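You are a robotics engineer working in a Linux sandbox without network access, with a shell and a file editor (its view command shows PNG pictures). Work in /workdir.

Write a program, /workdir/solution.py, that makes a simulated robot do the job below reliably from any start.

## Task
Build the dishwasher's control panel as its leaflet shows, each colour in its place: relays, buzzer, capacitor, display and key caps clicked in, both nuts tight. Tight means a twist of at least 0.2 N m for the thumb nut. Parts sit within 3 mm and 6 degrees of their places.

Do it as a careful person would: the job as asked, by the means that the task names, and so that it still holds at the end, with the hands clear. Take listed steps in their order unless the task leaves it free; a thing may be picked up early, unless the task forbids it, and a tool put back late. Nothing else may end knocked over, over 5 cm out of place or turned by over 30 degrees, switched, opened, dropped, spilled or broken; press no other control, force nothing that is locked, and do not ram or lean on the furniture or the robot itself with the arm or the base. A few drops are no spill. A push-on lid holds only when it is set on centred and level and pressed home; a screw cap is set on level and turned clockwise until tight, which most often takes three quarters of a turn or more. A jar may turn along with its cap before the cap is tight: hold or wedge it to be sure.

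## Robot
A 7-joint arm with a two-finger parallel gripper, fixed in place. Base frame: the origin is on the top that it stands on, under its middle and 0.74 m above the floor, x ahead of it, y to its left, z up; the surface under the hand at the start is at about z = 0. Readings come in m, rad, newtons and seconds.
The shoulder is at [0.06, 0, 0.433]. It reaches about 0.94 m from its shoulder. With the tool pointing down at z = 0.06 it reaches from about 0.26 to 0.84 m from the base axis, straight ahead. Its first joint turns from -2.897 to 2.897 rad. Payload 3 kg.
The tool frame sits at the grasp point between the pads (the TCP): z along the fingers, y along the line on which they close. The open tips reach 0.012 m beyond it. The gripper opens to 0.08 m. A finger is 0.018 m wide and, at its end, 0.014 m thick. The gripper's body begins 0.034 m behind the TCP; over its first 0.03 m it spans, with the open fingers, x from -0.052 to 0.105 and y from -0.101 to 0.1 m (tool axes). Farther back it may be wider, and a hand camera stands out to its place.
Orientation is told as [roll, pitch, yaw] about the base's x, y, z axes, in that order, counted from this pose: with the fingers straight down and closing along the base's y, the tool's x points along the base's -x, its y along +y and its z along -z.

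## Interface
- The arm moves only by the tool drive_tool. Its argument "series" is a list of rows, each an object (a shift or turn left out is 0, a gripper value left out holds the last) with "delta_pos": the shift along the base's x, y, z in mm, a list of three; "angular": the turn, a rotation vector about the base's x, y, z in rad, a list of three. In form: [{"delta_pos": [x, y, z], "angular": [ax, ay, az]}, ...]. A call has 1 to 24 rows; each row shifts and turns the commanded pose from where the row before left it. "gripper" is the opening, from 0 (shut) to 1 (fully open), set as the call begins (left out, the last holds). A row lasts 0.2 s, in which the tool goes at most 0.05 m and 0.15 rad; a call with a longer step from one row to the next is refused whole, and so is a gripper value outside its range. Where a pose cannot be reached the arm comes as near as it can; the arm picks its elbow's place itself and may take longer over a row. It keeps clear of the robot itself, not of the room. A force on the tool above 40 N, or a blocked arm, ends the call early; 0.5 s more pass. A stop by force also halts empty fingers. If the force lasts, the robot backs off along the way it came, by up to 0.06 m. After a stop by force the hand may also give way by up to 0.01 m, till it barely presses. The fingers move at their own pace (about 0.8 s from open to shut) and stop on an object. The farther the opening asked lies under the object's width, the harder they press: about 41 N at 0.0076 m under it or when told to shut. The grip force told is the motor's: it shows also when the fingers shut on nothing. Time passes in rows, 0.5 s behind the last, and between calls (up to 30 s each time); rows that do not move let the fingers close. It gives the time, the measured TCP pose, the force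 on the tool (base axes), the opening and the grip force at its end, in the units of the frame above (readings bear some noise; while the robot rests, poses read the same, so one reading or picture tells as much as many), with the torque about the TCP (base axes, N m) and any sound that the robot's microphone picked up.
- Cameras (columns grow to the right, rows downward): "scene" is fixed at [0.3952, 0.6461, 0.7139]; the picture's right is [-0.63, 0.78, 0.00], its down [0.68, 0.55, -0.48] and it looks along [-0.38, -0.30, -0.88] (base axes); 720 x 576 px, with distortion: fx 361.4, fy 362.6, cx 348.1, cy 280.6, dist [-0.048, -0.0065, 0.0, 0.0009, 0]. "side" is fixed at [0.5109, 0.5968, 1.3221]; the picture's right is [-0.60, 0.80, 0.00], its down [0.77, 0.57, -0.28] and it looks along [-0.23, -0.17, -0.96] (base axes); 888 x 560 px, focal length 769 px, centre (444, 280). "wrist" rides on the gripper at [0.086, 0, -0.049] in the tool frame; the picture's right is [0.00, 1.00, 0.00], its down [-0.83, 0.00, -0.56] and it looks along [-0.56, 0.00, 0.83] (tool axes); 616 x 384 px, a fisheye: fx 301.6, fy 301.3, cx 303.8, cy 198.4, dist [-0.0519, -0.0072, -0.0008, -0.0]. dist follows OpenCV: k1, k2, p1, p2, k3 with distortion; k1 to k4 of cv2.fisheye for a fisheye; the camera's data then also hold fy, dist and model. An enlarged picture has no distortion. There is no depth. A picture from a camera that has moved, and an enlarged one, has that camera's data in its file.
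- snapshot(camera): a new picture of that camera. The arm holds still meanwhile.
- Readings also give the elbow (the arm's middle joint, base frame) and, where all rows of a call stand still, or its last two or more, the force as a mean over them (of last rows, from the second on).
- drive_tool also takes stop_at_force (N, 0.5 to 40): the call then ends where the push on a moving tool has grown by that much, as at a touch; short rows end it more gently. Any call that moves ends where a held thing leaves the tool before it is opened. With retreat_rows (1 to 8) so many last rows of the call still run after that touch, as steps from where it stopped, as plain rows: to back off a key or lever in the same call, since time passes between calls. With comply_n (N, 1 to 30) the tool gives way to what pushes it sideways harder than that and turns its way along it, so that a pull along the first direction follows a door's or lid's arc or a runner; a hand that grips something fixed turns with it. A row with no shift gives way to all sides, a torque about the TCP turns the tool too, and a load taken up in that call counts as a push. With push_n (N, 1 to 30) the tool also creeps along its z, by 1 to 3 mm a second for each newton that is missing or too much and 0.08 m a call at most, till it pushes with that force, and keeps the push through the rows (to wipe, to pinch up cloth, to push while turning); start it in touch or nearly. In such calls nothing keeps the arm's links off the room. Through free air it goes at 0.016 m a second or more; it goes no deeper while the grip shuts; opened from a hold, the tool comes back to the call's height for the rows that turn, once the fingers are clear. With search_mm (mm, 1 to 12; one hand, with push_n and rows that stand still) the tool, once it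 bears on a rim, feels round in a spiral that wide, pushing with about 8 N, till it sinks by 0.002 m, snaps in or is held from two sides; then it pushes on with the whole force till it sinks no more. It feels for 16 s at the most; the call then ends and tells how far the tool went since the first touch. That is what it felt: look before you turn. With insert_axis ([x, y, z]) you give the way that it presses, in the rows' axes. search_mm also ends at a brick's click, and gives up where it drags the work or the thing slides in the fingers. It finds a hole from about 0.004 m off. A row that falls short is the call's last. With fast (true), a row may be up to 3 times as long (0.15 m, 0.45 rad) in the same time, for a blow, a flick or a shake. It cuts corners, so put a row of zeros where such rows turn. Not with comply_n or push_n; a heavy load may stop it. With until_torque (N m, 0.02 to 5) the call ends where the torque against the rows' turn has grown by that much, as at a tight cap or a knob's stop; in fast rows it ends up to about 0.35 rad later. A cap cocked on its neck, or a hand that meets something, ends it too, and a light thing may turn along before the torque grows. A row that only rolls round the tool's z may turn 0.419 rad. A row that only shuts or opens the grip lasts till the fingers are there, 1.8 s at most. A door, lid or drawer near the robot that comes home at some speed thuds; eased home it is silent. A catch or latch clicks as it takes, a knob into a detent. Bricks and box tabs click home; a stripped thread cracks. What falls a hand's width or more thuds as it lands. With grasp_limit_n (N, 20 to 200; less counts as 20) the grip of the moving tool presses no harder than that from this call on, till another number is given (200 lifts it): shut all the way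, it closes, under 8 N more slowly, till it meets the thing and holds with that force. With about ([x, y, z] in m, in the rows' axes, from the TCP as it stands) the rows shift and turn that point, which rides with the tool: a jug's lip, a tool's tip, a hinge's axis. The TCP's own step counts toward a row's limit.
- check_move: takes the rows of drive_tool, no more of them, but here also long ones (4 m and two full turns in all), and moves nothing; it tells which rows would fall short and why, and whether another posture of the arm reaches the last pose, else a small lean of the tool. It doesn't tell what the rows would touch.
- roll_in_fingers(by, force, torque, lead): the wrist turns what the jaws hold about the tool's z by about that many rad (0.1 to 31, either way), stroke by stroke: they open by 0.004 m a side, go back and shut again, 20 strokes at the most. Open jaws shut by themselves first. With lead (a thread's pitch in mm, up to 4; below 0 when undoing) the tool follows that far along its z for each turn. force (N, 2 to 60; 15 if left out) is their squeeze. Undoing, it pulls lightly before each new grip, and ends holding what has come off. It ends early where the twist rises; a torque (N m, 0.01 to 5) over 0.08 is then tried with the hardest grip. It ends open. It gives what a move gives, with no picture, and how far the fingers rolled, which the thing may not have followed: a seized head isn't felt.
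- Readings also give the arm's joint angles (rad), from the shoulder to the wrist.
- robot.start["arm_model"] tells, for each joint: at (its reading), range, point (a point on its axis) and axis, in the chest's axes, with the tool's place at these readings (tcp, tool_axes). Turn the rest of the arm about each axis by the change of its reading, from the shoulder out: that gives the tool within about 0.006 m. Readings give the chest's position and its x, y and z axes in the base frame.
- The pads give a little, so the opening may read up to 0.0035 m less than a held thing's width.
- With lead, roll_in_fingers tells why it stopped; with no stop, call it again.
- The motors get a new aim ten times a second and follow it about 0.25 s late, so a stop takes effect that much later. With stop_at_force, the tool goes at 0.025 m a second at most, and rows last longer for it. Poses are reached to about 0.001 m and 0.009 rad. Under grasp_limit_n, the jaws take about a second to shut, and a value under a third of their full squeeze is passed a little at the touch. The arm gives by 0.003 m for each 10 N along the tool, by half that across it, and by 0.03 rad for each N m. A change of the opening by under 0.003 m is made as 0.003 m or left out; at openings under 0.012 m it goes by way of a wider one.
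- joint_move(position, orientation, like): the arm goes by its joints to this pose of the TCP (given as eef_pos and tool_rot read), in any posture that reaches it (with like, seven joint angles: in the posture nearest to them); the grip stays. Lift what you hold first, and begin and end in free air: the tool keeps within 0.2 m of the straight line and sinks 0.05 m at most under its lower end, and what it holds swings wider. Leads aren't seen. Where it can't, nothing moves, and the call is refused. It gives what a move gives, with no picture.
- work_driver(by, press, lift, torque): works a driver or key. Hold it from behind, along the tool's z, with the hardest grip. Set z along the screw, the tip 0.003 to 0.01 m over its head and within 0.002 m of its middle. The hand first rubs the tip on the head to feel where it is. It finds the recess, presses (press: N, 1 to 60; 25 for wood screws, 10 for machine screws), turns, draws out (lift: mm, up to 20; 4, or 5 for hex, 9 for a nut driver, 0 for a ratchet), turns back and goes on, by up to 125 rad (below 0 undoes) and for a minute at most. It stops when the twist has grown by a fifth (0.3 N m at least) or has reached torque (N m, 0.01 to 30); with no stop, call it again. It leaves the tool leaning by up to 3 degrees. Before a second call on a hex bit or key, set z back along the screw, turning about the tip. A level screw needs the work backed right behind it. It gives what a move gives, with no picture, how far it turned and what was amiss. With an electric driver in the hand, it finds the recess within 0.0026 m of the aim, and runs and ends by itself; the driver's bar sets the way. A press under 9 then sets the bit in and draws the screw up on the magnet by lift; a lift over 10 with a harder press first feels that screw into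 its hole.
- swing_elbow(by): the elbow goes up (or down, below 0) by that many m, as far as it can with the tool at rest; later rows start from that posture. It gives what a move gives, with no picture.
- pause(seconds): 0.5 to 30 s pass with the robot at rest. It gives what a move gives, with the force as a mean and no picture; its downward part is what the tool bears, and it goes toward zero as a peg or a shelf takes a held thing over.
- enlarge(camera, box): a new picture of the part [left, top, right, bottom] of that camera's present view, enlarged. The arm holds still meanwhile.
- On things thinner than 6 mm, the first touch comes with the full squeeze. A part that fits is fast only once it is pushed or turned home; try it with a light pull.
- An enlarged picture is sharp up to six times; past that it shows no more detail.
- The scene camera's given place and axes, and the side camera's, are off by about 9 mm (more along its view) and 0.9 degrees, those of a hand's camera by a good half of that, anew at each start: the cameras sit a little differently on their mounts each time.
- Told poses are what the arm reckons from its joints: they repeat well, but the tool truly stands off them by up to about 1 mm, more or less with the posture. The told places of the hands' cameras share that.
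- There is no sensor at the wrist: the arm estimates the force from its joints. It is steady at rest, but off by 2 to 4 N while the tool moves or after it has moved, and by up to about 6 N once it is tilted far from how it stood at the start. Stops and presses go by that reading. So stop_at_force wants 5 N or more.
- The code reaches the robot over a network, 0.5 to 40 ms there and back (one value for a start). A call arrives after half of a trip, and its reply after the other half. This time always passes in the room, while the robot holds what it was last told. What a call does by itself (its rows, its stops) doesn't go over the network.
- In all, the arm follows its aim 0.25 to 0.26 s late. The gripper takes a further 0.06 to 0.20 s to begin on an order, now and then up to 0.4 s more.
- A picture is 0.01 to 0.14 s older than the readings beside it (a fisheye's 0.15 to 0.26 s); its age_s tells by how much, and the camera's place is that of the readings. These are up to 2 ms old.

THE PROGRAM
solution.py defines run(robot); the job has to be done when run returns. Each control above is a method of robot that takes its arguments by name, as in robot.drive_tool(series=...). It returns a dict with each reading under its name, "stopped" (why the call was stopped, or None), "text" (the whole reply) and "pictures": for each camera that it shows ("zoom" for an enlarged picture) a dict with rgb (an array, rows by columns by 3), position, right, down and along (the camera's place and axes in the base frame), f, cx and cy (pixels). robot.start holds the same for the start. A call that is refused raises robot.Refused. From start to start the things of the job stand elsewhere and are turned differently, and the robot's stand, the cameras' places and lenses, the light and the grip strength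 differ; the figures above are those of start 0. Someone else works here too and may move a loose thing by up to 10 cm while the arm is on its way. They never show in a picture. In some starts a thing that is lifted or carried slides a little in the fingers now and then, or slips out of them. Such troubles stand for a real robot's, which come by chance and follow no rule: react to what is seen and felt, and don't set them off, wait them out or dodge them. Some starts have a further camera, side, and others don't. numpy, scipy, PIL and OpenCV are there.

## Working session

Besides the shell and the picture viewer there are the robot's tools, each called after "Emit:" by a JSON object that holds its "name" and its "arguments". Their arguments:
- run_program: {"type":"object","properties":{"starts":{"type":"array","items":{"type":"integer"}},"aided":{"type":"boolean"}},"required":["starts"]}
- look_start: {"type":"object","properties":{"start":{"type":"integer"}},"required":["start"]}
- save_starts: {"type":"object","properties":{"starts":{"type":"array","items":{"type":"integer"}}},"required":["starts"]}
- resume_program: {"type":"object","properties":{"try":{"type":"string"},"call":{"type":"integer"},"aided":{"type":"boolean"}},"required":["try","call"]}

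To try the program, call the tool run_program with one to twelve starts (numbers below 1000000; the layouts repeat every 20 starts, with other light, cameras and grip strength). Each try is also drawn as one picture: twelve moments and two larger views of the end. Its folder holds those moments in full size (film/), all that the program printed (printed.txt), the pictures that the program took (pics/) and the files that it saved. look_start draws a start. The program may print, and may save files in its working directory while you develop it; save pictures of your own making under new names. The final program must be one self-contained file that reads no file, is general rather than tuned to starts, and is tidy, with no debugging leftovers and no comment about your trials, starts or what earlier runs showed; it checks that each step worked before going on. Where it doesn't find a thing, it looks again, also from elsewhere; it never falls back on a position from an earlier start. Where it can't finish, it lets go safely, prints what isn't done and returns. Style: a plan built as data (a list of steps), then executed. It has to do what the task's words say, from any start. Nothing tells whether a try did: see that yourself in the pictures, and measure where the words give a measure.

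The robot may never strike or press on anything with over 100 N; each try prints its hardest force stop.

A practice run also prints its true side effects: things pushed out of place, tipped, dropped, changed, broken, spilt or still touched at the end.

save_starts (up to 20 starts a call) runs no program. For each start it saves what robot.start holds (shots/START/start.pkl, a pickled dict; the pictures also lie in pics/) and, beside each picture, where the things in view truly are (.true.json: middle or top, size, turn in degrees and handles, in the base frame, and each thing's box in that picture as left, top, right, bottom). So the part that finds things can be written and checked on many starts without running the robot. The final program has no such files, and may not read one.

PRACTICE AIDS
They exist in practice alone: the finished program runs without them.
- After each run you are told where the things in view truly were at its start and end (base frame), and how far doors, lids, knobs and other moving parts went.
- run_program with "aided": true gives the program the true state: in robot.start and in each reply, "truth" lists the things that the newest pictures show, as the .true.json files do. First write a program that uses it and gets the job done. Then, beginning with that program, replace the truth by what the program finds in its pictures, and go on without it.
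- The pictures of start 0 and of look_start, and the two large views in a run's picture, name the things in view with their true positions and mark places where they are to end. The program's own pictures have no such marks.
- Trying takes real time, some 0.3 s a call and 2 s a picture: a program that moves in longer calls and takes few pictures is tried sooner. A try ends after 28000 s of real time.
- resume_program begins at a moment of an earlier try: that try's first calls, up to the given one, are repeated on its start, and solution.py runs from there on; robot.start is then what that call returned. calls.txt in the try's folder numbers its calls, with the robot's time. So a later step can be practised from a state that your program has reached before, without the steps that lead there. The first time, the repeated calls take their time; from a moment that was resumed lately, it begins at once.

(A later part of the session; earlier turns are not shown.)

```bash
cd /workdir && cat src/e_view.py src/f_things.py
```

```text
# ---------------------------------------------------------------- pictures and outline fitting

COLOUR_BINS = (24, 50, 50)


def camera_pose(picture):
    pose = shift(*picture['position'])
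    u, _, vt = np.linalg.svd(np.array([picture['right'], picture['down'], picture['along']]).T)
    pose[:3, :3] = u @ vt
    return pose


def to_pixels(local, picture):
    """Pixel places of points that are given in the camera's axes."""
    flat = local[..., :2] / np.maximum(local[..., 2:], 1e-4)
    if picture.get('model') == 'fisheye':
        aside = norm(local[..., :2])[..., None] + 1e-12
        angle = np.minimum(np.arctan2(aside, local[..., 2:]), 1.5)
        flat = local[..., :2] / aside * angle * np.polyval([*picture['dist'][::-1], 1], angle ** 2)
    return flat * [picture['f'], picture.get('fy', picture['f'])] + [picture['cx'] - 0.5, picture['cy'] - 0.5]


def sample(image, pixels):
    pixels = pixels.astype(np.float32).clip(-1e4, 1e4)
    return cv2.remap(image, pixels[..., 0], pixels[..., 1], cv2.INTER_LINEAR, borderMode=cv2.BORDER_REPLICATE)


def shades(colours):
    """Brightness, redness and blueness on a log scale."""
    red, green, blue = np.moveaxis(np.log(colours + 6), -1, 0)
    return np.stack([(red + green + blue) / 3, red - green, blue - green], -1)


def colour_bins(colours):
    cells = ((shades(colours) - [1.8, -2, -2]) / [0.16, 0.08, 0.08]).astype(int)
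    return np.ravel_multi_index(np.moveaxis(cells, -1, 0), COLOUR_BINS, 'clip')


def colour_counts(colours):
    bins = colour_bins(colours).ravel()
    counts = np.bincount(bins, minlength=np.prod(COLOUR_BINS)) / len(bins)
    return gaussian_filter(counts.reshape(COLOUR_BINS), 0.9, truncate=3).ravel()


class View:
    """A picture of the hand camera, with the boxes that may hide things in it."""

    def __init__(self, picture, tool, gap, correction):
        self.picture, self.tool, self.gap, self.screens = picture, tool, gap, NOTHING
        self.image = cv2.GaussianBlur(picture['rgb'].astype(np.float32), (0, 0), 0.9)
        self.lens = inverse(tool) @ camera_pose(picture)
        self.correct(correction)

    def correct(self, correction):
        self.camera = self.tool @ correction @ self.lens
        self.eye = self.camera[:3, 3]

    def project(self, points):
        return to_pixels((points - self.eye) @ self.camera[:3, :3], self.picture)

    def within(self, pixels, rim=3):
        size = np.array(self.image.shape[1::-1])
        return ((pixels > rim) & (pixels < size - rim) & (norm(pixels - size / 2) < 0.48 * size[0] * (
            1 if 'model' in self.picture else 2))[..., None]).all(-1)

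    def sees(self, points):
        return self.within(self.project(points)) & ~self.screens.hide(points, self.eye, -1.5 * MM)

    def focus(self):
        """The point of the table in the middle of the picture."""
        return self.eye - self.camera[:3, Z] * self.eye[Z] / self.camera[Z, Z]

    def table_shade(self, table):
        """The table's shade with the brightness that it has in this picture."""
        every = shades(self.image[::8, ::8]).reshape(-1, 3)
        alike = every[(norm(every[:, 1:] - table[1:]) < 0.06) & (abs(every[:, 0] - table[0]) < 0.9), 0]
        return np.r_[np.median(alike) if len(alike) > 200 else table[0], table[1:]]

    def scale(self, point):
        """Pixels for each metre at this point."""
        return self.picture['f'] / max((point - self.eye) @ self.camera[:3, Z], 0.03)


def ring(x, y, radius, z, count=24):
    """Points and tangents on a level circle; sizes in mm."""
    a = np.arange(count) * 2 * np.pi / count
    return np.c_[(x + radius * np.cos(a)) * MM, (y + radius * np.sin(a)) * MM, 0 * a + z * MM,
                 -np.sin(a), np.cos(a), 0 * a]


def frame(x, y, length, width, z, spacing=5):
    """Points and tangents on a level rectangle; sizes in mm."""
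    corners = np.array([(x + a * length / 2, y + b * width / 2, z) for a, b in ((-1, -1), (1, -1), (1, 1), (-1, 1))])
    edges = []
    for a, b in zip(corners, np.roll(corners, -1, 0)):
        span = norm(b - a)
        shares = np.linspace(2, span - 2, int(span / spacing) + 2)[:, None] / span
        edges.append(np.c_[(a + (b - a) * shares) * MM, 0 * shares + (b - a) / span])
    return np.vstack(edges)


@dataclass
class Trace:
    """A shape's outline in one view: body points, their pixels and the normals there."""
    view: View
    points: np.ndarray
    pixels: np.ndarray
    normals: np.ndarray
    offsets: np.ndarray = None
    scores: np.ndarray = None

    def scan(self, image, reach):
        """The image along each normal, averaged a little along the outline."""
        self.offsets = np.arange(-reach, reach + 1.0)
        lines = self.pixels[:, None] + self.normals[:, None] * self.offsets[:, None]
        along = self.normals[:, None, ::-1] * [1.5, -1.5]
        return (sample(image, lines - along) + sample(image, lines) + sample(image, lines + along)) / 3

    def moved(self, pose):
        return ((self.view.project(carry(pose, self.points)) - self.pixels) * self.normals).sum(-1)

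    def peaks(self, spread):
        """The offset and the score of the best peak near each point."""
        s = self.scores
        peak = np.pad((s[:, 1:-1] >= s[:, 2:]) & (s[:, 1:-1] > s[:, :-2]), ((0, 0), (1, 1)))
        k = np.argmax(s * peak * np.exp(-0.5 * (self.offsets / spread) ** 2), 1).clip(1, s.shape[1] - 2)
        i = np.arange(len(s))
        a, b, c = s[i, k - 1], s[i, k], s[i, k + 1]
        return self.offsets[k] + (0.5 * (a - c) / np.minimum(a - 2 * b + c, -1e-6)).clip(-1, 1), b * peak[i, k]


def blur_rows(rows, sigma):
    return cv2.GaussianBlur(rows, (2 * int(3 * sigma) + 3, 1), sigma, borderType=cv2.BORDER_REPLICATE)


@dataclass
class Drawing:
    """A large thing, known in pictures by its edges."""
    boxes: Boxes
    edges: np.ndarray

    def trace(self, view, pose, reach):
        world = carry(pose, self.edges[:, :3])
        seen = view.sees(world) & ~self.boxes.at(pose).hide(world, view.eye)
        if seen.sum() < 8:
            return None
        pixels = view.project(world[seen])
        along = view.project(world[seen] + self.edges[seen, 3:] @ pose[:3, :3].T * 1e-4) - pixels
        trace = Trace(view, self.edges[seen, :3], pixels, along[:, ::-1] * [1, -1] / norm(along)[:, None])
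        pixel_reach = reach * view.scale(world[seen].mean(0))
        slope = norm(np.gradient(trace.scan(view.image, int(pixel_reach) + 4), axis=1))
        trace.scores = blur_rows(slope / (slope + 5), max(pixel_reach / 8, 0.6))
        return trace


@dataclass
class Solid:
    """A small convex thing of one colour, known in pictures by its silhouette."""
    boxes: Boxes
    hull: np.ndarray

    def filling(self, view, pose):
        """The colours seen at points spread through the thing."""
        chance = np.random.default_rng(0)
        mixed = np.einsum('nk,nki->ni', chance.dirichlet([0.5] * 3, 400), chance.choice(self.hull, (400, 3)))
        points = carry(pose, 0.85 * mixed)
        return sample(view.image, view.project(points)[None])[0, view.sees(points)]

    def trace(self, view, pose, reach):
        pixels = view.project(carry(pose, self.hull)).astype(np.float32)
        order = cv2.convexHull(pixels, returnPoints=False)[:, 0]
        order = np.r_[order, order[0]]
        sides = np.diff(pixels[order], axis=0)
        run = np.r_[0, np.cumsum(norm(sides))]
        marks = np.linspace(0, run[-1], 80, endpoint=False)
        points = np.stack([np.interp(marks, run, v) for v in self.hull[order].T], 1)
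        along = sides[np.searchsorted(run, marks, 'right') - 1]
        seen = view.sees(carry(pose, points))
        inside = self.filling(view, pose)
        if seen.sum() < 8 or len(inside) < 20:
            return None
        normals = along[:, ::-1] * [1, -1] / norm(along)[:, None]
        trace = Trace(view, points[seen], view.project(carry(pose, points[seen])), normals[seen])
        scale = view.scale(pose[:3, 3])
        wide = trace.scan(view.image, int(9 * MM * scale))
        own, other = colour_counts(inside), colour_counts(wide[:, trace.offsets > 1.5 * MM * scale])
        lines = trace.scan(view.image, int(1.5 * reach * scale) + 7)
        likeness = (own / (own + other + 1e-6))[colour_bins(lines)]
        sigma = max(reach * scale / 4, 2.5)
        leaving = np.maximum(-np.gradient(blur_rows(likeness, sigma), axis=1) * sigma * 2.5, 0)
        slope = norm(np.gradient(lines ** 2, axis=1))
        sharp = blur_rows(slope / (slope + 300), sigma / 4) ** 2
        trace.scores = np.sqrt(leaving) * sharp / (sharp.max(1, keepdims=True) + 0.02)
        return trace


def slopes(function, count):
    """The value of a function at zero and its derivatives there."""
    value = function(np.zeros(count))
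    return value, np.stack([(function(step) - value) / 1e-5 for step in 1e-5 * np.eye(count)], 1)


def robust_step(misses, jacobian, weights, spread, prior, drift):
    """The change of the unknowns that explains most of the misses and keeps near what was expected."""
    step = np.zeros(len(prior))
    for width in spread * np.array([2, 1.4, 1, 0.7, 0.5, 0.5]):
        w = weights / (1 + ((misses - jacobian @ step) / width) ** 2)
        step = np.linalg.solve(jacobian.T @ (jacobian * w[:, None]) + np.diag(prior ** -2.0),
                               jacobian.T @ (w * misses) - drift / prior ** 2)
    return step


def fit(shape, views, pose, play, reach, axes=np.eye(4)):
    """Moves a shape till its outline lies on the pictures; gives the pose and how well it matches, 0 to 1.

    play is how far the pose may be off, as shifts along and turns about the given axes.
    """
    play = np.maximum(play, 1e-6)
    pivot = shift(*pose[:3, 3]) @ shift(*-axes[:3, 3]) @ axes
    placed = lambda six: pivot @ nudge(six) @ inverse(pivot) @ pose
    chance = np.random.default_rng(0)
    total, spread = np.zeros(6), play
    finest = max(0.8 * MM, 2 / max(view.scale(pose[:3, 3]) for view in views))
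    for stage in [reach, *(r for r in reach * 0.5 ** np.arange(6) if r > finest), finest, finest]:
        traces = [t for t in (shape.trace(view, placed(total), stage) for view in views) if t]
        if not traces:
            return pose, 0.0
        jacobian = slopes(lambda six: np.concatenate([t.moved(placed(total + six)) for t in traces]), 6)[1]
        pixel_stage = stage * traces[0].view.scale(pose[:3, 3])
        if stage > finest:
            steps = chance.normal(size=(1500, 6)) * spread * chance.choice([0.3, 1.0], (1500, 1))
            moves = np.split(steps @ jacobian.T, np.cumsum([len(t.points) for t in traces]), 1)
            score = sum(t.scores[np.arange(len(t.points)), np.rint(m - t.offsets[0]).astype(int).clip(
                0, len(t.offsets) - 1)].sum(1) for t, m in zip(traces, moves)) / len(jacobian)
            total = total + steps[np.argmax(score - 0.004 * (((total + steps) / play) ** 2).sum(1))]
            spread = spread * 0.6
        else:
            misses, weights = np.concatenate([t.peaks(pixel_stage) for t in traces], 1)
            total = total + robust_step(misses, jacobian, weights, pixel_stage / 2, play, total)
    return placed(total), float(np.mean(np.exp(-(2 * misses / pixel_stage) ** 2) * np.minimum(weights / 0.35, 1)))


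# ---------------------------------------------------------------- the things (mm, in the panel's axes)

STUDS = ((-118, -4), (118, 18))
STUD_TOP = 63.5
KEYS = [(-22 + 30 * k, -22) for k in range(5)]
RELAYS = [(-94 + 30 * k, 21) for k in range(3)]


def block(x, y, length, width, z0, z1):
    return x - length / 2, x + length / 2, y - width / 2, y + width / 2, z0, z1


HOUSING = Drawing(
    Boxes.spanning(block(0, 0, 300, 120, 0, 5.8), *(block(0, s * 48.5, 270, 3, 0, 24) for s in (-1, 1)),
                   *(block(s * 133.5, 0, 3, 100, 0, 24) for s in (-1, 1)),
                   *(block(0, s * 36, 200, 6, 0, 18) for s in (-1, 1)), *(block(*s, 8, 8, 0, STUD_TOP) for s in STUDS)),
    np.vstack([frame(0, 0, 300, 120, 5.8, 8), frame(0, 0, 270, 100, 24, 8), frame(0, 0, 264, 94, 24, 8),
               *(frame(0, s * 36, 200, 6, 18, 10) for s in (-1, 1)),
               *(ring(*s, 3, STUD_TOP, 16) for s in STUDS), *(ring(*s, 8, 18, 16) for s in STUDS)]))
HOUSING_BULK = HOUSING.boxes + Boxes.spanning(block(0, 0, 270, 100, 0, 24))
BOARD_DRAWING = Drawing(
    Boxes.spanning(block(0, 0, 256, 88, 0, 2.5), block(4, 17, 26, 28, 0, 23.7), block(-64, 21, 85, 33, 0, 7.5),
                   block(-72, -22, 55, 27, 0, 8.6), block(46, 21, 27, 27, 0, 7.5), block(83, 21, 19, 19, 0, 9.6),
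                   *(block(*key, 14, 12, 0, 14.5) for key in KEYS)),
    np.vstack([frame(0, 0, 256, 88, 2.5, 8), frame(4, 17, 26, 28, 23.7), *(ring(*s, 4.7, 2.5) for s in STUDS),
               *(frame(*key, 14, 12, 14.5) for key in KEYS), ring(46, 21, 11.3, 7.5), ring(46, 21, 13.85, 7.5),
               ring(83, 21, 7.3, 9.6), ring(83, 21, 9.85, 9.6),
               *(frame(*relay, 20.8 + w, 28.8 + w, 7.5) for relay in RELAYS for w in (0, 4)),
               *(frame(-72, -22, 50.8 + w, 22.8 + w, 8.6) for w in (0, 4))]))
FASCIA_DRAWING = Drawing(
    Boxes.spanning(block(0, 0, 270, 100, 0, 27), block(0, 16, 80, 14, 0, 41)),
    np.vstack([frame(0, 0, 270, 100, 27, 8), frame(0, 0, 270, 100, 0, 12), frame(0, 16, 80, 14, 41),
               frame(-72, -22, 48, 20, 27), *(frame(*key, 20.8, 16.8, 27, 4) for key in KEYS),
               *(ring(*s, 4.5, 27) for s in STUDS)]))


def rounded_box(size, edge):
    half = np.array(size) / 2
    tips = np.vstack([np.eye(3), (1 - np.eye(3)) * 0.5 ** 0.5, np.full((1, 3), 3 ** -0.5)])
    hull = (CORNERS[:, None] * (half - edge + edge * tips)).reshape(-1, 3)
    return Solid(Boxes(np.eye(4)[None], half[None] * MM), hull * MM)


def turned(*profile):
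    """A solid of revolution from (radius, z) pairs."""
    half = abs(np.array(profile)).max(0)[[0, 0, 1]]
    return Solid(Boxes(np.eye(4)[None], half[None] * MM), np.vstack([ring(0, 0, r, z, 32)[:, :3] for r, z in profile]))


def grid(xs, ys, z):
    return np.array([(x, y, z) for x in xs for y in ys]) * MM


def upright(pose):
    return abs(pose[Z, Z]) > 0.9


@dataclass(eq=False)
class Kind:
    """A kind of part.

    spins is the number of turns about z at which it fits its seat, ups its axes that may point up when
    it lies, the usual one first, grip the box that the pads may hold, and mark the brighter and the
    darker points that tell how it lies.
    """
    shape: object
    spins: int
    ups: tuple = (Z,)
    grip: Boxes = None
    mark: tuple = None

    def __post_init__(self):
        self.round = self.spins > 2
        self.small = isinstance(self.shape, Solid)
        self.grip = self.grip or self.shape.boxes
        self.points = self.shape.hull if self.small else self.shape.boxes.corners().reshape(-1, 3)
        self.held_points = self.points if self.small else self.grip.corners()[0]
        lies = {X: turn(Y, np.pi / 2), Y: turn(X, np.pi / 2), Z: np.eye(4)}
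        self.rests = [self.grounded(lies[up]) for up in self.ups]

    def grounded(self, pose):
        """The pose raised or lowered till the part touches the table."""
        return shift(z=-carry(pose, self.points)[..., Z].min(-1)) @ pose


def dot(inner, outer, z):
    return ring(0, 0, inner, z, 12)[:, :3], ring(0, 0, outer, z, 12)[:, :3]


def core(z0, z1):
    return Boxes.spanning(block(0, 0, 6, 6, z0, z1))


BOARD = Kind(BOARD_DRAWING, 1, grip=Boxes.spanning(block(4, 17, 26, 28, 2.5, 23.7)))
FASCIA = Kind(FASCIA_DRAWING, 1, grip=Boxes.spanning(block(0, 16, 80, 15, 27, 41)))
RELAY = Kind(rounded_box((20, 28, 21), 1), 2, (Z, X, Y))
KEY_CAP = Kind(rounded_box((20, 16, 28), 1.5), 2, (Y, X, Z))
DISPLAY = Kind(rounded_box((50, 22, 24), 0.3), 1, (Z, Y, X),
               mark=(grid(np.arange(2, 9), np.arange(-6, 7), 12), grid(-np.arange(2, 9), np.arange(-6, 7), 12)))
BUZZER = Kind(turned((11, 7.5), (10.5, 8), (11, -7.5), (10.5, -8)), 24, (Z, Y), core(-8, 8), dot(0.7, 6, 8))
CAPACITOR = Kind(turned((5.5, 10.5), (7, 9), (7, -9), (5.5, -10.5)), 24, (Y, Z), core(-9, 9), dot(2.5, 6.4, 10.3))
NUT = Kind(turned((13.3, 7.5), (13.3, -0.5), (8, -7.5)), 24, (Z,), core(-0.5, 7.5))

LEAFLET_SLOPE = turn(X, 54 * DEG)
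LEAFLET = Drawing(Boxes.spanning((-210, 210, 0, 327, -150, 0)).at(LEAFLET_SLOPE),
                  frame(0, 163.5, 420, 327, 0, 8) @ np.kron(np.eye(2), LEAFLET_SLOPE[:3, :3].T))
LEAFLET_PLACE = shift(0, 0.234)
WALLS = Boxes.spanning((-1500, 1500, 410, 900, 0, 1500), (-1200, -565, -900, 900, 0, 1500))
OTHER_WORK = Boxes.spanning((580, 1500, -400, 900, 0, 150), (525, 580, -120, 60, 0, 25))
```

```bash
cd /workdir && cat src/g_find.py src/h_scene.py
```

```text
# ---------------------------------------------------------------- finding things

CELL = 1.5 * MM
PATCH_PAD = 70
COLOURS = {
    'black': lambda light, red, blue: (blue < 0.5) & (red < 0.15) & (
        (light < -0.25) & (2 * blue - light > 0.8) & (red > -0.45) | (red < -0.22) & (blue > 0.12)),
    'white': lambda light, red, blue: (light > -0.3) & (blue > 0.07) & (blue < 0.45),
    'blue': lambda light, red, blue: (red < -0.28) & (blue > 0.42),
    'purple': lambda light, red, blue: (red > -0.05) & (blue > 0.38),
    'green': lambda light, red, blue: (red < -0.33) & (blue < 0.08),
    'yellow': lambda light, red, blue: (blue < -0.33) & (red < 0.15 - 0.15 * blue) & (red > -0.25),
    'orange': lambda light, red, blue: (blue < -0.33) & (red > 0.15 - 0.15 * blue),
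    'red': lambda light, red, blue: (red > 0.18) & (blue > -0.3) & (blue < 0.38),
}


class TopView:
    """A picture laid flat just over a level floor, with its shades counted from those of the table."""

    def __init__(self, view, centre, half, cell, table=None):
        steps = np.arange(-half, half, cell)
        self.view, self.cell, self.floor = view, cell, centre[Z]
        self.points = centre + np.stack(np.broadcast_arrays(steps[None], steps[:, None], 0.01), -1)
        drop = view.eye[Z] - self.floor
        ground = view.eye + (self.points[::2, ::2] - view.eye) * (drop - 0.002) / max(drop - 0.01, 0.005)
        seen = view.sees(ground.reshape(-1, 3)).reshape(ground.shape[:2])
        self.seen = np.kron(seen, np.ones((2, 2), bool))[:len(steps), :len(steps)]
        self.shades = shades(sample(view.image, view.project(self.points)))
        if table is None:
            table = np.median(self.shades[self.seen & (norm(self.points - centre) < 0.35)], 0)
        self.table = view.table_shade(table)
        self.shades -= self.table

    def member(self, colour):
        return COLOURS[colour](*np.moveaxis(self.shades, -1, 0)) & self.seen

    def patches(self, colour):
        """The cells of this colour, with marks, bores and glints filled in."""
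        member = binary_closing(self.member(colour))
        patches = label(member)[0]
        filled = np.uint8(binary_fill_holes(member))
        for k, box in enumerate(find_objects(patches)):
            cells = np.argwhere(patches[box] == k + 1) + [box[0].start, box[1].start]
            if 40 < len(cells) * (self.cell / MM) ** 2 < 450:
                cv2.fillConvexPoly(filled, cv2.convexHull(np.int32(cells[:, ::-1])), 1)
        if colour in ('black', 'white'):
            vivid = binary_opening(self.member('blue') | self.member('purple'), iterations=2)
            filled &= ~binary_dilation(vivid, iterations=3)
        return binary_opening(filled)

    def template(self, kind, pose):
        """The cells behind which the thing stands, a rim round them, and the place of their corner."""
        eye, points = self.view.eye, carry(pose, kind.points)
        flat = eye + (points - eye) * (self.points[0, 0, Z] - eye[Z]) / np.minimum(points[:, 2:] - eye[Z], -0.01)
        outline = cv2.convexHull(np.float32((flat - self.points[0, 0])[:, :2] / self.cell))[:, 0]
        corner = np.floor(outline.min(0)).astype(int) - 4
        size = np.minimum(np.ceil(outline.max(0)).astype(int) + 5 - corner, PATCH_PAD)
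        fine = cv2.fillConvexPoly(np.zeros(size[::-1] * 4, np.float32), np.int32((outline - corner) * 4 + 2), 1)
        inside = cv2.resize(fine, size.tolist(), interpolation=cv2.INTER_AREA)
        return inside, cv2.dilate(inside, np.ones((7, 7))) - inside, corner

    @staticmethod
    def window(cells, corner, size):
        return cv2.warpAffine(np.float32(cells), np.c_[np.eye(2), -corner], (int(size[0]), int(size[1])))

    def overlap(self, kind, pose, member):
        """How well the thing at this pose and the member cells cover each other, 0 to 1."""
        inside, rim, corner = self.template(kind, pose)
        here, seen = (self.window(cells, corner, inside.shape[::-1]) for cells in (member, self.seen))
        return (inside * here).sum() / ((inside * (0.75 * seen + 0.25)).sum() + (rim * here).sum() + 1e-6)

    def lay_on(self, kind, rest, member, box):
        """Score and pose of a thing that lies this way up where it best covers a patch of member cells."""
        origin, end = np.array([[box[1].start, box[0].start], [box[1].stop, box[0].stop]])
        patch = self.window(member, origin - PATCH_PAD // 2, end - origin + PATCH_PAD)
        best = (0.0, None)
        for yaw in np.arange(1 if kind.round and upright(rest) else 15) * 12 * DEG:
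            pose = shift(*self.points[box].mean((0, 1))[:2], self.floor) @ turn(Z, yaw) @ rest
            inside, rim, corner = self.template(kind, pose)
            scores = cv2.matchTemplate(patch, inside / (inside.sum() + 1e-6) - rim / (rim.sum() + 1e-6), cv2.TM_CCORR)
            _, score, _, place = cv2.minMaxLoc(scores)
            score *= 0.75 + 0.25 * min(1.1 * inside.sum() / member[box].sum(), 1)
            if score > best[0]:
                best = (score, shift(*(place + origin - PATCH_PAD // 2 - corner) * self.cell) @ pose)
        return best

    def sightings(self, colour, kinds, known):
        """Score, kind and pose of what each patch of this colour may be; known holds kinds and poses to try too."""
        member = self.patches(colour)
        rest = member.copy()
        guesses = [(0.05, kind, pose) for kind, pose in known if self.overlap(kind, pose, member) > 0.25]
        for box in find_objects(label(member)[0]):
            for _ in range(3):
                if not 70 < rest[box].sum() * (self.cell / MM) ** 2 < 6000:
                    break
                tries = [(*self.lay_on(kind, lie, rest, box), kind, k > 0) for kind in kinds for k, lie in enumerate(kind.rests)]
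                best, pose, kind, _ = max(tries, key=lambda t: t[0])
                if best < 0.4:
                    break
                guesses += [(-0.04 * unusual, *guess[::-1]) for score, *guess, unusual in tries if score > best - 0.12]
                inside, rim, corner = self.template(kind, pose)
                rest &= self.window(inside + rim, -corner, rest.shape) < 0.5
        found = []
        for odds, kind, pose in guesses:
            spin = 0 if kind.round and upright(pose) else 0.12
            pose, match = fit(kind.shape, [self.view], pose, [0.0025, 0.0025, 0.0005, 0, 0, spin], 0.004)
            found.append(((self.overlap(kind, pose, member) + match) / 2 + odds, kind, pose))
        return found


def right_way_up(kind, pose, view, before):
    """Of the poses with the same outline, the one that shows the part's mark, or is as before, or has its top up."""
    best = (-np.inf, pose)
    for flip in (np.eye(4), turn(Z, np.pi), turn(X, np.pi), turn(Y, np.pi))[:1 if kind is NUT else 4]:
        option = pose @ flip
        merit = 0.01 * option[Z, Z]
        if before is not None:
            merit += 0.02 * option[:3, Z] @ before[:3, Z] + 0.01 * option[:3, X] @ before[:3, X]
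        if kind.mark:
            bright, dark = (carry(option, points) for points in kind.mark)
            sight = view.eye - bright.mean(0)
            if option[:3, Z] @ sight > 0.25 * norm(sight) and view.sees(bright).all():
                light = [shades(sample(view.image, view.project(points)[None]))[..., 0].mean() for points in (bright, dark)]
                merit += light[0] - light[1] - 0.1
        if merit > best[0]:
            best = (merit, option)
    return best[1]


def find_slabs(top, member, size, count=3):
    """Poses of the rectangles of this size that best fill the member cells and leave a free rim."""
    points, seen, cell = top.points, top.seen, top.cell
    inner = np.round(np.array(size) / cell).astype(int) | 1
    outer = inner + 2 * round(0.012 / cell)
    maps = np.dstack([member & seen, seen]).astype(np.float32)
    middle = (np.array(member.shape) - 1) / 2
    found = []
    for yaw in np.arange(0, 180, 3):
        warp = cv2.getRotationMatrix2D(middle.tolist(), float(yaw), 1)
        turned_maps = cv2.warpAffine(maps, warp, member.shape)
        inside, whole = (cv2.boxFilter(turned_maps, -1, box.tolist(), normalize=False, borderType=cv2.BORDER_CONSTANT)
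                         for box in (inner, outer))
        rim = whole - inside
        score = (inside[..., 0] / (0.7 * inside[..., 1] + 0.3 * inner.prod())
                 - (rim[..., 0] + 30) / (rim[..., 1] + 30))
        row, col = np.unravel_index(np.argmax(score), score.shape)
        x, y = points[0, 0, :2] + cell * (cv2.invertAffineTransform(warp) @ [col, row, 1])
        found.append((score[row, col], shift(x, y) @ turn(Z, yaw * DEG)))
    best = []
    for score, pose in sorted(found, key=lambda f: -f[0]):
        if score > 0.3 and all(norm(pose[:2, 3] - other[:2, 3]) > 0.08 for _, other in best):
            best.append((score, pose))
    return best[:count]


def calibrate(views, panel, correction):
    """The housing's pose and the camera's true seat on the hand, from pictures of the housing."""
    mount = views[0].lens
    starts = [fit(HOUSING, [view], panel, [0.006, 0.006, 0.004, 0.01, 0.01, 0.02], 0.012)[0] for view in views]
    prior = np.array([0.1, 0.1, 2e-4, 2e-4, 2e-4, 1] + [0.005] * 3 + [0.01] * 3)
    total = np.zeros(12)
    for reach in np.array([1.5, 1.5, 1.2, 1.0, 1.0]) * MM:
        traces = [t for t in (HOUSING.trace(view, start, reach) for view, start in zip(views, starts)) if t]
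        peaks, weights = np.concatenate([t.peaks(1.5) for t in traces], 1)

        def moved(step):
            for view in views:
                view.correct(correction @ mount @ nudge((total + step)[6:]) @ inverse(mount))
            return np.concatenate([t.moved(panel @ nudge((total + step)[:6])) for t in traces])

        for _ in range(2):
            now, jacobian = slopes(moved, 12)
            total = total + robust_step(peaks - now, jacobian, weights, max(np.median(abs(peaks - now)), 1), prior, total)
        misses = peaks - moved(np.zeros(12))
        starts = [panel @ nudge(total[:6])] * len(views)
    return starts[0], correction @ mount @ nudge(total[6:]) @ inverse(mount), np.mean(abs(misses) < 1)


# ---------------------------------------------------------------- what lies where

@dataclass(eq=False)
class Part:
    name: str
    kind: Kind
    colour: str
    seat: np.ndarray
    pose: np.ndarray = None
    last_place: np.ndarray = None
    top_known: bool = False
    in_seat: bool = False
    mounted: bool = False

    def lose(self):
        self.pose, self.last_place = None, self.pose[:3, 3] * [1, 1, 0]
        self.top_known = self.in_seat = False

    def aloft(self):
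        """Whether it lies on something higher than the table."""
        return self.pose is not None and carry(self.pose, self.kind.points)[:, Z].min() > 0.004

    def boxes(self):
        return NOTHING if self.pose is None else self.kind.shape.boxes.at(self.pose)


class Scene:
    """The housing, the room and the parts, as far as they have been seen."""

    def __init__(self, parts):
        self.parts = parts
        self.panel = None
        self.leaflet = None
        self.table_shade = None

    def room(self):
        if self.panel is None:
            return STAND
        room = STAND + (HOUSING.boxes + WALLS + OTHER_WORK).at(self.panel)
        if self.leaflet is None:
            return room + LEAFLET.boxes.grown(0.035).at(self.panel @ LEAFLET_PLACE)
        return room + LEAFLET.boxes.grown(0.004).at(self.leaflet)

    def obstacles(self, *without):
        return sum((part.boxes().grown(1.5 * MM * (not part.mounted)) for part in self.parts if part not in without),
                   self.room())

    def loose(self):
        return [part for part in self.parts if not part.mounted]

    def open_spots(self, part, count=6):
        """Places on the table with much room round them and within easy reach."""
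        spots = carry(self.panel, grid(np.arange(-460, 461, 20), np.arange(-180, 301, 20), 10))
        room = self.obstacles(part).distance(spots).min(1)
        reach = norm(spots[:, :2] - SHOULDER[:2])
        away = norm(spots - part.pose[:3, 3])
        merit = np.minimum(room, 0.13) - 0.6 * np.maximum(abs(reach - 0.46) - 0.08, 0) - 0.08 * away
        merit[room < norm(part.kind.points).max() + 0.01] = -np.inf
        chosen = []
        while len(chosen) < count and np.isfinite(merit.max()):
            chosen.append(spots[np.argmax(merit)])
            merit[norm(spots - chosen[-1]) < 0.07] = -np.inf
        return np.reshape(chosen, (-1, 3))
```

```bash
cd /workdir && cat src/i_plan.py src/j_eyes.py
```

```text
# ---------------------------------------------------------------- planning grips

LEAST_GAP = 1.2 * MM
JAW_PLAY = 5 * MM
TILTS = np.array([0, 10, -10, 20, -20, -28, 30, 40, 45, 50]) * DEG
PAD = grid(np.arange(-8, 9, 2), np.arange(-7, 12, 2), 0)[:, [X, Z, Y]]
UP = np.array([0.0, 0.0, 1.0])


@dataclass
class Stance:
    """A tool pose at the work, the pose from which the tool goes straight there, and the posture at that."""
    cost: float
    tool: np.ndarray
    hover: np.ndarray
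    q: np.ndarray


@dataclass
class Transfer:
    """A grip of some width, as the tool's pose in the part's axes, with where it is taken and let go."""
    grasp: np.ndarray
    width: float
    square: bool
    pick: Stance
    place: Stance

    @property
    def goal(self):
        return self.place.tool @ inverse(self.grasp)


def levelled(pose):
    """The pose with its axes renamed so that z is the one that points most upward."""
    up = np.argmax(abs(pose[Z, :3]))
    x, z = pose[:3, (up + 1) % 3], pose[:3, up] * np.sign(pose[Z, up])
    renamed = pose.copy()
    renamed[:3, :3] = np.array([x, np.cross(z, x), z]).T
    return renamed


def settled(kind, pose):
    """The pose in which a part comes to rest that is let go on the table at this pose."""
    flat = levelled(pose)
    return kind.grounded(shift(*pose[:3, 3]) @ turn(Z, heading(flat)) @ inverse(flat) @ pose)


def outward(point):
    return np.r_[point[:2] - SHOULDER[:2], 0] / norm(point[:2] - SHOULDER[:2])


def grasps(part, askew):
    """Tool poses at which the pads hold the part, with their widths and costs; askew allows a rough grip."""
    kind, grip = part.kind, part.kind.grip.at(part.pose)
    base = levelled(grip.poses[0])
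    standing = kind.round and upright(part.pose)
    points = carry(inverse(base) @ part.pose, kind.held_points)
    top = carry(inverse(base), grip.corners()[0])[:, Z].max()
    tools, widths, costs = [], [], []
    for yaw in np.arange(0, 360, 30 if standing else 22.5 if askew else 90):
        length, width, _ = np.ptp(carry(turn(Z, -yaw * DEG), points), axis=0)
        if width > 0.06:
            continue
        along = np.arange(-5, 6) * max(length / 14, 2.5 * MM)
        along, height, tilt = (v.ravel() for v in np.meshgrid(along, top + np.arange(-8, 13, 1.5) * MM, TILTS))
        tool = base @ turn(Z, yaw * DEG) @ shift(along, 0, height) @ turn(Y, tilt) @ DOWN
        pads = carry(inverse(grip.poses[0]) @ tool, PAD)
        touch = (abs(pads) < grip.halves[0]).all(-1)
        area = touch.sum(1)
        aside = norm((pads * touch[..., None]).sum(1)[:, :2]) / np.maximum(area, 1)
        good = (area >= (8 if kind.round else 18)) & (aside < (1 * MM if kind.round else 0.3 * length))
        tools.append(tool[good])
        widths.append(np.full(good.sum(), width))
        costs.append((1.2 * abs(tilt) + 1.5 * (1 - area / max(area.max(), 1)) + 3 * aside / length + abs(along) * 10
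                      + (0 if standing else 1.5 * bool(yaw % 90)))[good])
    return np.concatenate(tools), np.concatenate(widths), np.concatenate(costs)


def crowding(gaps):
    return np.where(gaps > LEAST_GAP, 1.5 * np.maximum(1 - gaps / 0.007, 0) ** 2, np.inf)


class Planner:
    """Finds grips and postures that suit both ends of a move."""

    def __init__(self, scene, arm):
        self.scene, self.arm = scene, arm
        self.barred = []
        self.postures = {}

    def is_barred(self, tool):
        return any(norm(way) < 0.015 and norm(spin) < 0.15 for way, spin in (between(tool, bad) for bad in self.barred))

    def stance(self, tool, body, obstacles, ways):
        """The first of the ways by which the body gets to this pose, as a stance, or None."""
        key = (*np.rint(tool[:3, 3] / 0.015), *np.rint(tool[:3, :2] * 20).ravel())
        for rank, way in enumerate(ways):
            hover = shift(*way) @ tool
            if (self.postures.get((rank, *key), True) and not self.is_barred(tool) and not self.is_barred(hover)
                    and body.clearance(blend(hover, tool, np.arange(6) / 6), obstacles, 0.003).min() > LEAST_GAP):
                found = self.postures[(rank, *key)] = best_posture([hover, tool], obstacles, self.arm.q)
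                if found:
                    return Stance(found[0] + 0.1 * rank, tool, hover, found[1][0])
        return None

    def best_stance(self, tools, costs, body, obstacles, ways, limit=np.inf):
        """The cheapest stance at one of the tool poses; ways gives the ways for a pose."""
        costs = costs + crowding(body.clearance(tools, obstacles, 0.007))
        best = None
        for k in np.argsort(costs)[:40]:
            if not costs[k] + 0.6 < limit:
                break
            found = self.stance(tools[k], body, obstacles, ways(tools[k]))
            if found and found.cost + costs[k] < limit:
                found.cost = limit = found.cost + costs[k]
                best = found
        return best

    @staticmethod
    def ways_in(tool):
        back, out = -tool[:3, Z], outward(tool[:3, 3])
        return [0.035 * UP, 0.035 * back, 0.025 * (UP + out), 0.018 * UP, 0.02 * back, 0.012 * UP + 0.025 * out]

    def transfer(self, part, goals, goal_costs, ways=None, askew=False, without=()):
        """The cheapest way to take the part to one of the goals in one grip, or None."""
        self.postures = {}
        obstacles = self.scene.obstacles(part, *without) + TABLE
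        around = obstacles if part.kind.small else obstacles + part.boxes()
        tools, widths, costs = grasps(part, askew)
        crowded = np.zeros(len(tools))
        for width in np.unique(widths):
            crowded[widths == width] = crowding(hand(width + JAW_PLAY).clearance(tools[widths == width], around, 0.007))
        best, limit, tried = None, np.inf, 0
        lift_outs = np.outer((0.035, 0.024) if part.kind.small else (0.05,), UP)
        for k in np.argsort(costs + crowded):
            if not costs[k] + crowded[k] + 1.5 < limit or tried > (12 if best else 150):
                break
            body, grasp = hand(widths[k] + JAW_PLAY), inverse(part.pose) @ tools[k]
            places = goals @ grasp
            able = places[:, Z, Z] < -0.45
            able[able] = body.clearance(places[able], obstacles, 0.002) > LEAST_GAP
            if not able.any():
                continue
            known = len(self.postures)
            pick = self.stance(tools[k], body, around, lift_outs if part.aloft() else self.ways_in(tools[k]))
            if pick:
                spent = costs[k] + crowded[k] + pick.cost
                place = self.best_stance(places[able], goal_costs[able], body, obstacles, ways or self.ways_in, limit - spent)
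                if place:
                    best, limit = Transfer(grasp, widths[k], not askew, pick, place), spent + place.cost
            tried += bool(best) or len(self.postures) > known
        return best

    def to_seat(self, part, lifts, rises, without=()):
        """A transfer that ends over the part's seat, by one of the lifts short of it."""
        if part.pose[Z, Z] < 0.9:
            return None
        spins = turn(Z, np.arange(part.kind.spins) * 2 * np.pi / part.kind.spins)
        seat = self.side_step(part) @ self.scene.panel @ part.seat
        goals = np.concatenate([seat @ shift(z=lift) @ spins for lift in lifts])
        costs = np.repeat(0.5 * np.arange(len(lifts)), len(spins))
        return self.transfer(part, goals, costs, lambda tool: np.outer(rises, UP), without=without)

    def side_step(self, part):
        """The least shift from over its seat at which a large part passes the edge of the robot's stand."""
        if part.kind.small:
            return np.eye(4)
        steps = shift(*(grid(np.arange(-8, 9, 4), np.arange(-8, 9, 4), 0) @ self.scene.panel[:3, :3].T).T)
        gaps = part.kind.shape.boxes.clearance(steps @ self.scene.panel @ shift(z=0.072), STAND, 0.005)
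        return steps[np.argmax(gaps - 0.1 * norm(steps[:, :3, 3]))]

    def turning(self, part, centre):
        """The stance that begins the longest free clockwise stroke about an upright, and the stroke's angle."""
        body, obstacles = hand(2 * part.kind.shape.boxes.halves[0, X] + 0.008), self.scene.obstacles(part)
        tools = shift(*centre) @ turn(Z, -np.arange(72) * 10 * DEG) @ DOWN
        free = body.clearance(tools, obstacles, 0.005) > 2 * MM
        for count in (16, 12, 9, 7, 5, 3):
            stances = []
            for k in range(0, 36, 1 + count // 6):
                hover = shift(z=0.025) @ tools[k]
                if free[k:k + count + 1].all() and not self.is_barred(tools[k]):
                    found = best_posture([hover, *tools[[k, k + count // 2, k + count]]], obstacles, self.arm.q)
                    if found:
                        stances.append(Stance(found[0], tools[k], hover, found[1][0]))
            if stances:
                return min(stances, key=lambda stance: stance.cost), count * 10 * DEG
        raise Trouble(f'there is no room to turn the {part.name}')

    def table_goals(self, part, lies, lie_costs):
        """Poses and costs for the part on the open spots, turned as in one of the lies, at any heading."""
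        goals, costs = [], []
        for rank, spot in enumerate(self.scene.open_spots(part)):
            for lie, cost in zip(lies, lie_costs):
                poses = turn(Z, np.arange(12) * np.pi / 6) @ shift(*-lie[:3, 3]) @ lie
                goals += list(part.kind.grounded(shift(*spot) @ poses))
                costs += [0.15 * rank + cost] * len(poses)
        return np.reshape(goals, (-1, 4, 4)), np.array(costs)

    def unloading(self, part, grasp, width, lie):
        """A stance at which the held part can be put down, turned as in the lie."""
        self.postures = {}
        goals, costs = self.table_goals(part, [lie], [0.0])
        return self.best_stance(goals @ grasp, costs, hand(width + JAW_PLAY), self.scene.obstacles(part) + TABLE, self.ways_in)

    def to_stand(self, part, without=()):
        """A transfer that stands the part up, or lays it down if it stands on its head."""
        level = levelled(part.pose)
        either_end = not (part.top_known or part.kind.mark)
        shortfalls = (7, 20, 32) if upright(part.pose) and part.kind is KEY_CAP else (2, 7, 13)
        lies, costs = [], []
        for axis, sign, short in itertools.product((X, Y), (1, -1), shortfalls):
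            rolled = lambda angle: level @ turn(axis, sign * angle * DEG) @ inverse(level) @ part.pose
            top = rolled(90)[Z, Z]
            if top > 0.7 or top < -0.7 and either_end or upright(part.pose):
                lies.append(rolled(90 - short))
                costs.append(short / max(shortfalls))
        return self.transfer(part, *self.table_goals(part, lies, costs), without=without)

    def aside(self, part, without=()):
        """A transfer that only moves the part to where there is room."""
        return self.transfer(part, *self.table_goals(part, [part.pose], [0.0]), askew=part.kind.small, without=without)

    def rakes(self, part):
        """Ways to draw the part along the table with the fingertips behind it: stance, opening and stroke."""
        grip = part.kind.grip.at(part.pose)
        base = levelled(grip.poses[0])
        points = carry(part.pose, part.kind.held_points)
        others = self.scene.obstacles(part) + TABLE
        for yaw in np.arange(4) * np.pi / 2:
            face = base @ turn(Z, yaw)
            local = carry(inverse(face), points)
            if face[:3, X] @ outward(face[:3, 3]) < 0.3:
                continue
            opening = float(np.clip(np.ptp(local[:, Y]) - 0.04, 0, 0.03))
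            body, tools, costs = hand(opening), [], []
            for flip, tilt, depth in itertools.product((0, np.pi), TILTS, (0.009, 0.006)):
                lean = turn(Z, flip) @ turn(Y, tilt) @ DOWN
                corners = carry(lean, grid((-9, 9), (12, 12 - 1.3 * depth / MM), 0)[:, [X, Z, Y]])
                tools.append(face @ shift(local[:, X].min() - corners[:, X].max() - 0.004, 0,
                                          local[:, Z].max() - corners[:, Z].min() - depth) @ lean)
                costs.append(abs(tilt) - 150 * depth + 1.5)
            self.postures = {}
            start = self.best_stance(np.array(tools), np.array(costs), body, others + part.boxes(), self.ways_in)
            for length, slant in itertools.product((0.04, 0.06, 0.08, 0.11), (0, 0.35, -0.35)) if start else ():
                stroke = (face @ turn(Z, slant))[:3, X] * length
                moves = shift(*np.outer(np.linspace(0.2, 1, 5), stroke).T)
                if (part.boxes().clearance(moves, self.scene.room()).min() > 0
                        and body.clearance(moves @ start.tool, self.scene.room()).min() > LEAST_GAP
                        and follow(start.q, moves[-1] @ start.tool) is not None):
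                    yield start, opening, stroke


# ---------------------------------------------------------------- moving about and looking

class Worker:
    """Moves the hand through the room and keeps the scene up to date."""

    def __init__(self, robot, parts):
        self.arm = Arm(robot)
        self.scene = Scene(parts)
        self.planner = Planner(self.scene, self.arm)
        self.correction = np.eye(4)
        self.held = self.grasp = self.width = self.lie = None
        self.way_out = None
        height, width = robot.start['pictures']['wrist']['rgb'].shape[:2]
        self.zoom = [(width - height) // 2 + 6, 13, (width + height) // 2 - 8, height - 1]
        self.lens = inverse(self.arm.pose) @ camera_pose(robot.start['pictures']['wrist'])

    def body(self):
        load = self.held.kind.shape.boxes.at(inverse(self.grasp)) if self.held else NOTHING
        return hand(self.arm.gap) + load

    def check_grip(self):
        if self.held:
            self.held.pose = self.arm.pose @ inverse(self.grasp)
            if self.arm.gap < self.width - 0.005 or 'left the tool' in self.arm.stopped:
                part, self.held = self.held, None
                part.lose()
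                raise Trouble(f'the {part.name} slipped out of the fingers')

    def travel(self, q):
        stops = route(self.arm.q, q, self.body(), self.scene.obstacles(self.held))
        try:
            if stops is None:
                raise Blocked('there is no free way')
            for stop in stops:
                count = int(abs((stop - self.arm.q) * JOINT_WEIGHTS).max()) + 1
                for piece in np.linspace(self.arm.q, stop, count + 1)[1:]:
                    self.arm.swing(piece)
                    self.check_grip()
                    if self.arm.stopped:
                        raise Blocked(self.arm.stopped)
        except Blocked:
            self.planner.barred.append(tool_pose(q))
            raise

    def slide(self, goal, step=0.01, **options):
        whole_way = self.arm.slide(goal, step, **options)
        self.check_grip()
        return whole_way

    def screens(self, view, *without):
        """The view, with all that may hide things in it but the small loose parts and the ones named."""
        small = [part for part in self.scene.loose() if part.kind.small and part is not self.held]
        view.screens = hand(view.gap)[:9].at(view.tool) + self.scene.obstacles(*small, *without)
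        return view

    def picture(self, wide=False):
        self.arm.call('pause', seconds=0.5)
        self.check_grip()
        if wide:
            picture = self.arm.call('snapshot', camera='wrist')['pictures']['wrist']
        else:
            picture = self.arm.call('enlarge', camera='wrist', box=self.zoom)['pictures']['zoom']
        return self.screens(View(picture, self.arm.pose, self.arm.gap, self.correction))

    def look_at(self, target, distance, side=0.0, lean=0.1, wide=False):
        """A picture of the target from about this side and lean of the line of sight, or None."""
        obstacles, options = self.scene.obstacles(self.held), []
        for more_side, more_lean, share in itertools.product((0, 0.5, -0.5, 1, -1), (0, -0.2, -0.4, -0.65, 0.2), (1, 1.25)):
            yaw = np.arctan2(*outward(target)[1::-1]) + side + more_side
            camera = (shift(*target) @ turn(Z, yaw) @ turn(Y, -lean - more_lean) @ DOWN @ turn(Z, np.pi / 2)
                      @ shift(z=-distance * share))
            options.append((abs(more_side) + 1.5 * abs(more_lean) + share, camera))
        for _, camera in sorted(options, key=lambda option: option[0]):
            tool = camera @ inverse(self.lens)
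            if (self.body().clearance(tool[None], obstacles + TABLE)[0] > 0.02
                    and not STAND.hide(target[None], camera[:3, 3], -0.012)[0]):
                found = best_posture([tool], obstacles, self.arm.q)
                if found and found[0] < 3:
                    try:
                        self.travel(found[1][0])
                    except Blocked:
                        continue
                    return self.picture(wide)
        return None

    def find_housing(self):
        start = np.arctan2(*outward(self.arm.pose[:3, 3])[1::-1])
        for swing in (0, 0.6, -0.6, 1.2, -1.2):
            tool = shift(SHOULDER[X]) @ turn(Z, wrap(start + swing)) @ shift(0.33, 0, 0.42) @ turn(Y, 0.5) @ DOWN
            found = best_posture([tool], STAND, self.arm.q)
            if not found:
                continue
            self.travel(found[1][0])
            view = self.picture(wide=True)
            top = TopView(view, view.eye * [1, 1, 0], 0.65, 0.004)
            dark = (top.shades[..., 0] - 0.8 * top.shades[..., 2] < -0.6) & top.seen
            for score, pose in find_slabs(top, dark, (0.305, 0.125), 1):
                if score > 0.55:
                    self.scene.panel = pose if pose[:3, Y] @ pose[:3, 3] > 0 else pose @ turn(Z, np.pi)
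                    return view
        raise Trouble('the housing was not found')

    def survey(self):
        """Finds the housing, trues the camera on it, and finds the leaflet and the parts."""
        scene = self.scene
        scene.panel = scene.leaflet = None
        scan = self.find_housing()
        overviews = [self.look_at(carry(scene.panel, np.array([[x, 0.05, 0]]))[0], 0.42) for x in (-0.33, 0, 0.33)]
        near = [self.look_at(scene.panel[:3, 3] + 0.02 * UP, 0.27, side, lean)
                for side, lean in ((0, -0.2), (-1.5, 0.15), (1.5, 0.15))]
        overviews = [view for view in overviews if view]
        views = overviews + [view for view in near if view]
        for view in views:
            view.screens = hand(view.gap)[:9].at(view.tool) + STAND
        for _ in range(2):
            scene.panel, self.correction, share = calibrate(views, scene.panel, self.correction)
        if share < 0.75:
            raise Trouble('the housing was not seen clearly')
        scan.correct(self.correction)
        leaflet, match = fit(LEAFLET, overviews, scene.panel @ LEAFLET_PLACE, [0.02, 0.02, 0, 0, 0, 0.01], 0.04, scene.panel)
        scene.leaflet = leaflet if match > 0.5 else None
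        scene.table_shade = np.median([TopView(view, view.focus(), 0.2, 0.004).table for view in overviews], 0)
        for part in scene.parts:
            if not part.kind.small:
                self.find_large(part, views + [scan])
        self.find_small(overviews, 0.33)
        for x, y in SEARCH_SPOTS:
            if all(part.pose is not None for part in scene.parts):
                break
            self.search(carry(scene.panel, np.array([[x, y, 0]]))[0], 0.36)

    def top_view(self, view, centre, half, cell, *without):
        self.screens(view, *without)
        if centre[Z] < 0.004:
            view.screens += HOUSING_BULK.at(self.scene.panel)
        return TopView(view, centre, half, cell, self.scene.table_shade)

    def find_large(self, part, views):
        best, tried = 0.25, []
        for view in views:
            top = self.top_view(view, view.focus(), 0.5, 0.004, part)
            for _, slab in find_slabs(top, top.member(part.colour), 2 * part.kind.shape.boxes.halves[0, :2], 2):
                if all(norm(slab - other).max() > 0.03 for other in tried):
                    tried.append(slab)
                    for guess in (slab, slab @ turn(Z, np.pi)):
                        seeing = [self.screens(other, part) for other in views]
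                        pose, match = fit(part.kind.shape, seeing, guess, [0.012, 0.012, 0, 0, 0, 0.05], 0.02)
                        if match > best:
                            best, part.pose = match, pose
            if best > 0.3:
                break

    def find_small(self, views, half, centre=None):
        """Gives each loose small part the pose of the best sighting that fits it; tells which were seen."""
        parts = [part for part in self.scene.loose() if part.kind.small and part is not self.held and not part.aloft()]
        found = []
        for view in views:
            top = self.top_view(view, view.focus() if centre is None else centre, half, CELL)
            for colour in sorted({part.colour for part in parts}):
                alike = [part for part in parts if part.colour == colour]
                known = [(part.kind, part.pose) for part in alike if part.pose is not None]
                found += [(*sighting, colour, view) for sighting in top.sightings(colour, {part.kind for part in alike}, known)]
        taken, seen = [], []
        for score, kind, pose, colour, view in sorted(found, key=lambda f: -f[0]):
            if any(norm(pose[:2, 3] - place) < 0.02 for place in taken):
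                continue
            taken.append(pose[:2, 3])
            away = lambda part: 0.06 if part.pose is None else norm(part.pose[:2, 3] - pose[:2, 3])
            alike = [part for part in parts if (part.kind, part.colour) == (kind, colour) and part not in seen]
            part = min(alike, key=away, default=None)
            if part and score > (0.58 if away(part) < 0.015 else 0.64 if part.pose is None else 0.76):
                if away(part) > 0.004 or abs(part.pose[Z, :3] @ pose[Z, :3]) < 0.9: note('sight', part.name, score, pose[:3, 3] * 1000, pose[Z, :3], view=view if len(views) == 1 else None, shapes=[(kind.shape, pose)])
                part.pose = right_way_up(kind, pose, view, part.pose)
                part.score = score
                seen.append(part)
        return seen

    def search(self, place, distance, side=0.0):
        view = self.look_at(place, distance, side, 0.3)
        if view:
            for part in self.scene.loose():
                if part.pose is None and not part.kind.small:
                    self.find_large(part, [view, self.picture(wide=True)])
            self.find_small([view], 0.7 * distance)

    def locate(self, part):
        """Looks for a part where it was last seen, then all over the table."""
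        spots = carry(self.scene.panel, np.array([(x, y, 0) for x, y in SEARCH_SPOTS]))
        looks = [(spot, 0.36, 0) for spot in spots]
        if part.last_place is not None:
            near = 0.24 if part.kind.small else 0.36
            looks.sort(key=lambda look: norm(look[0] - part.last_place))
            looks = [(part.last_place, near, 0), (part.last_place, 0.3, 1.3)] + looks
        for look in looks:
            if part.pose is None:
                self.search(*look)
        if part.pose is None:
            raise Trouble(f'the {part.name} was not found')


SEARCH_SPOTS = [(-0.38, 0.15), (-0.38, -0.1), (-0.12, -0.12), (0.12, -0.12), (0.38, -0.05), (0.38, 0.22), (0.12, 0.14),
                (-0.12, 0.14)]
```

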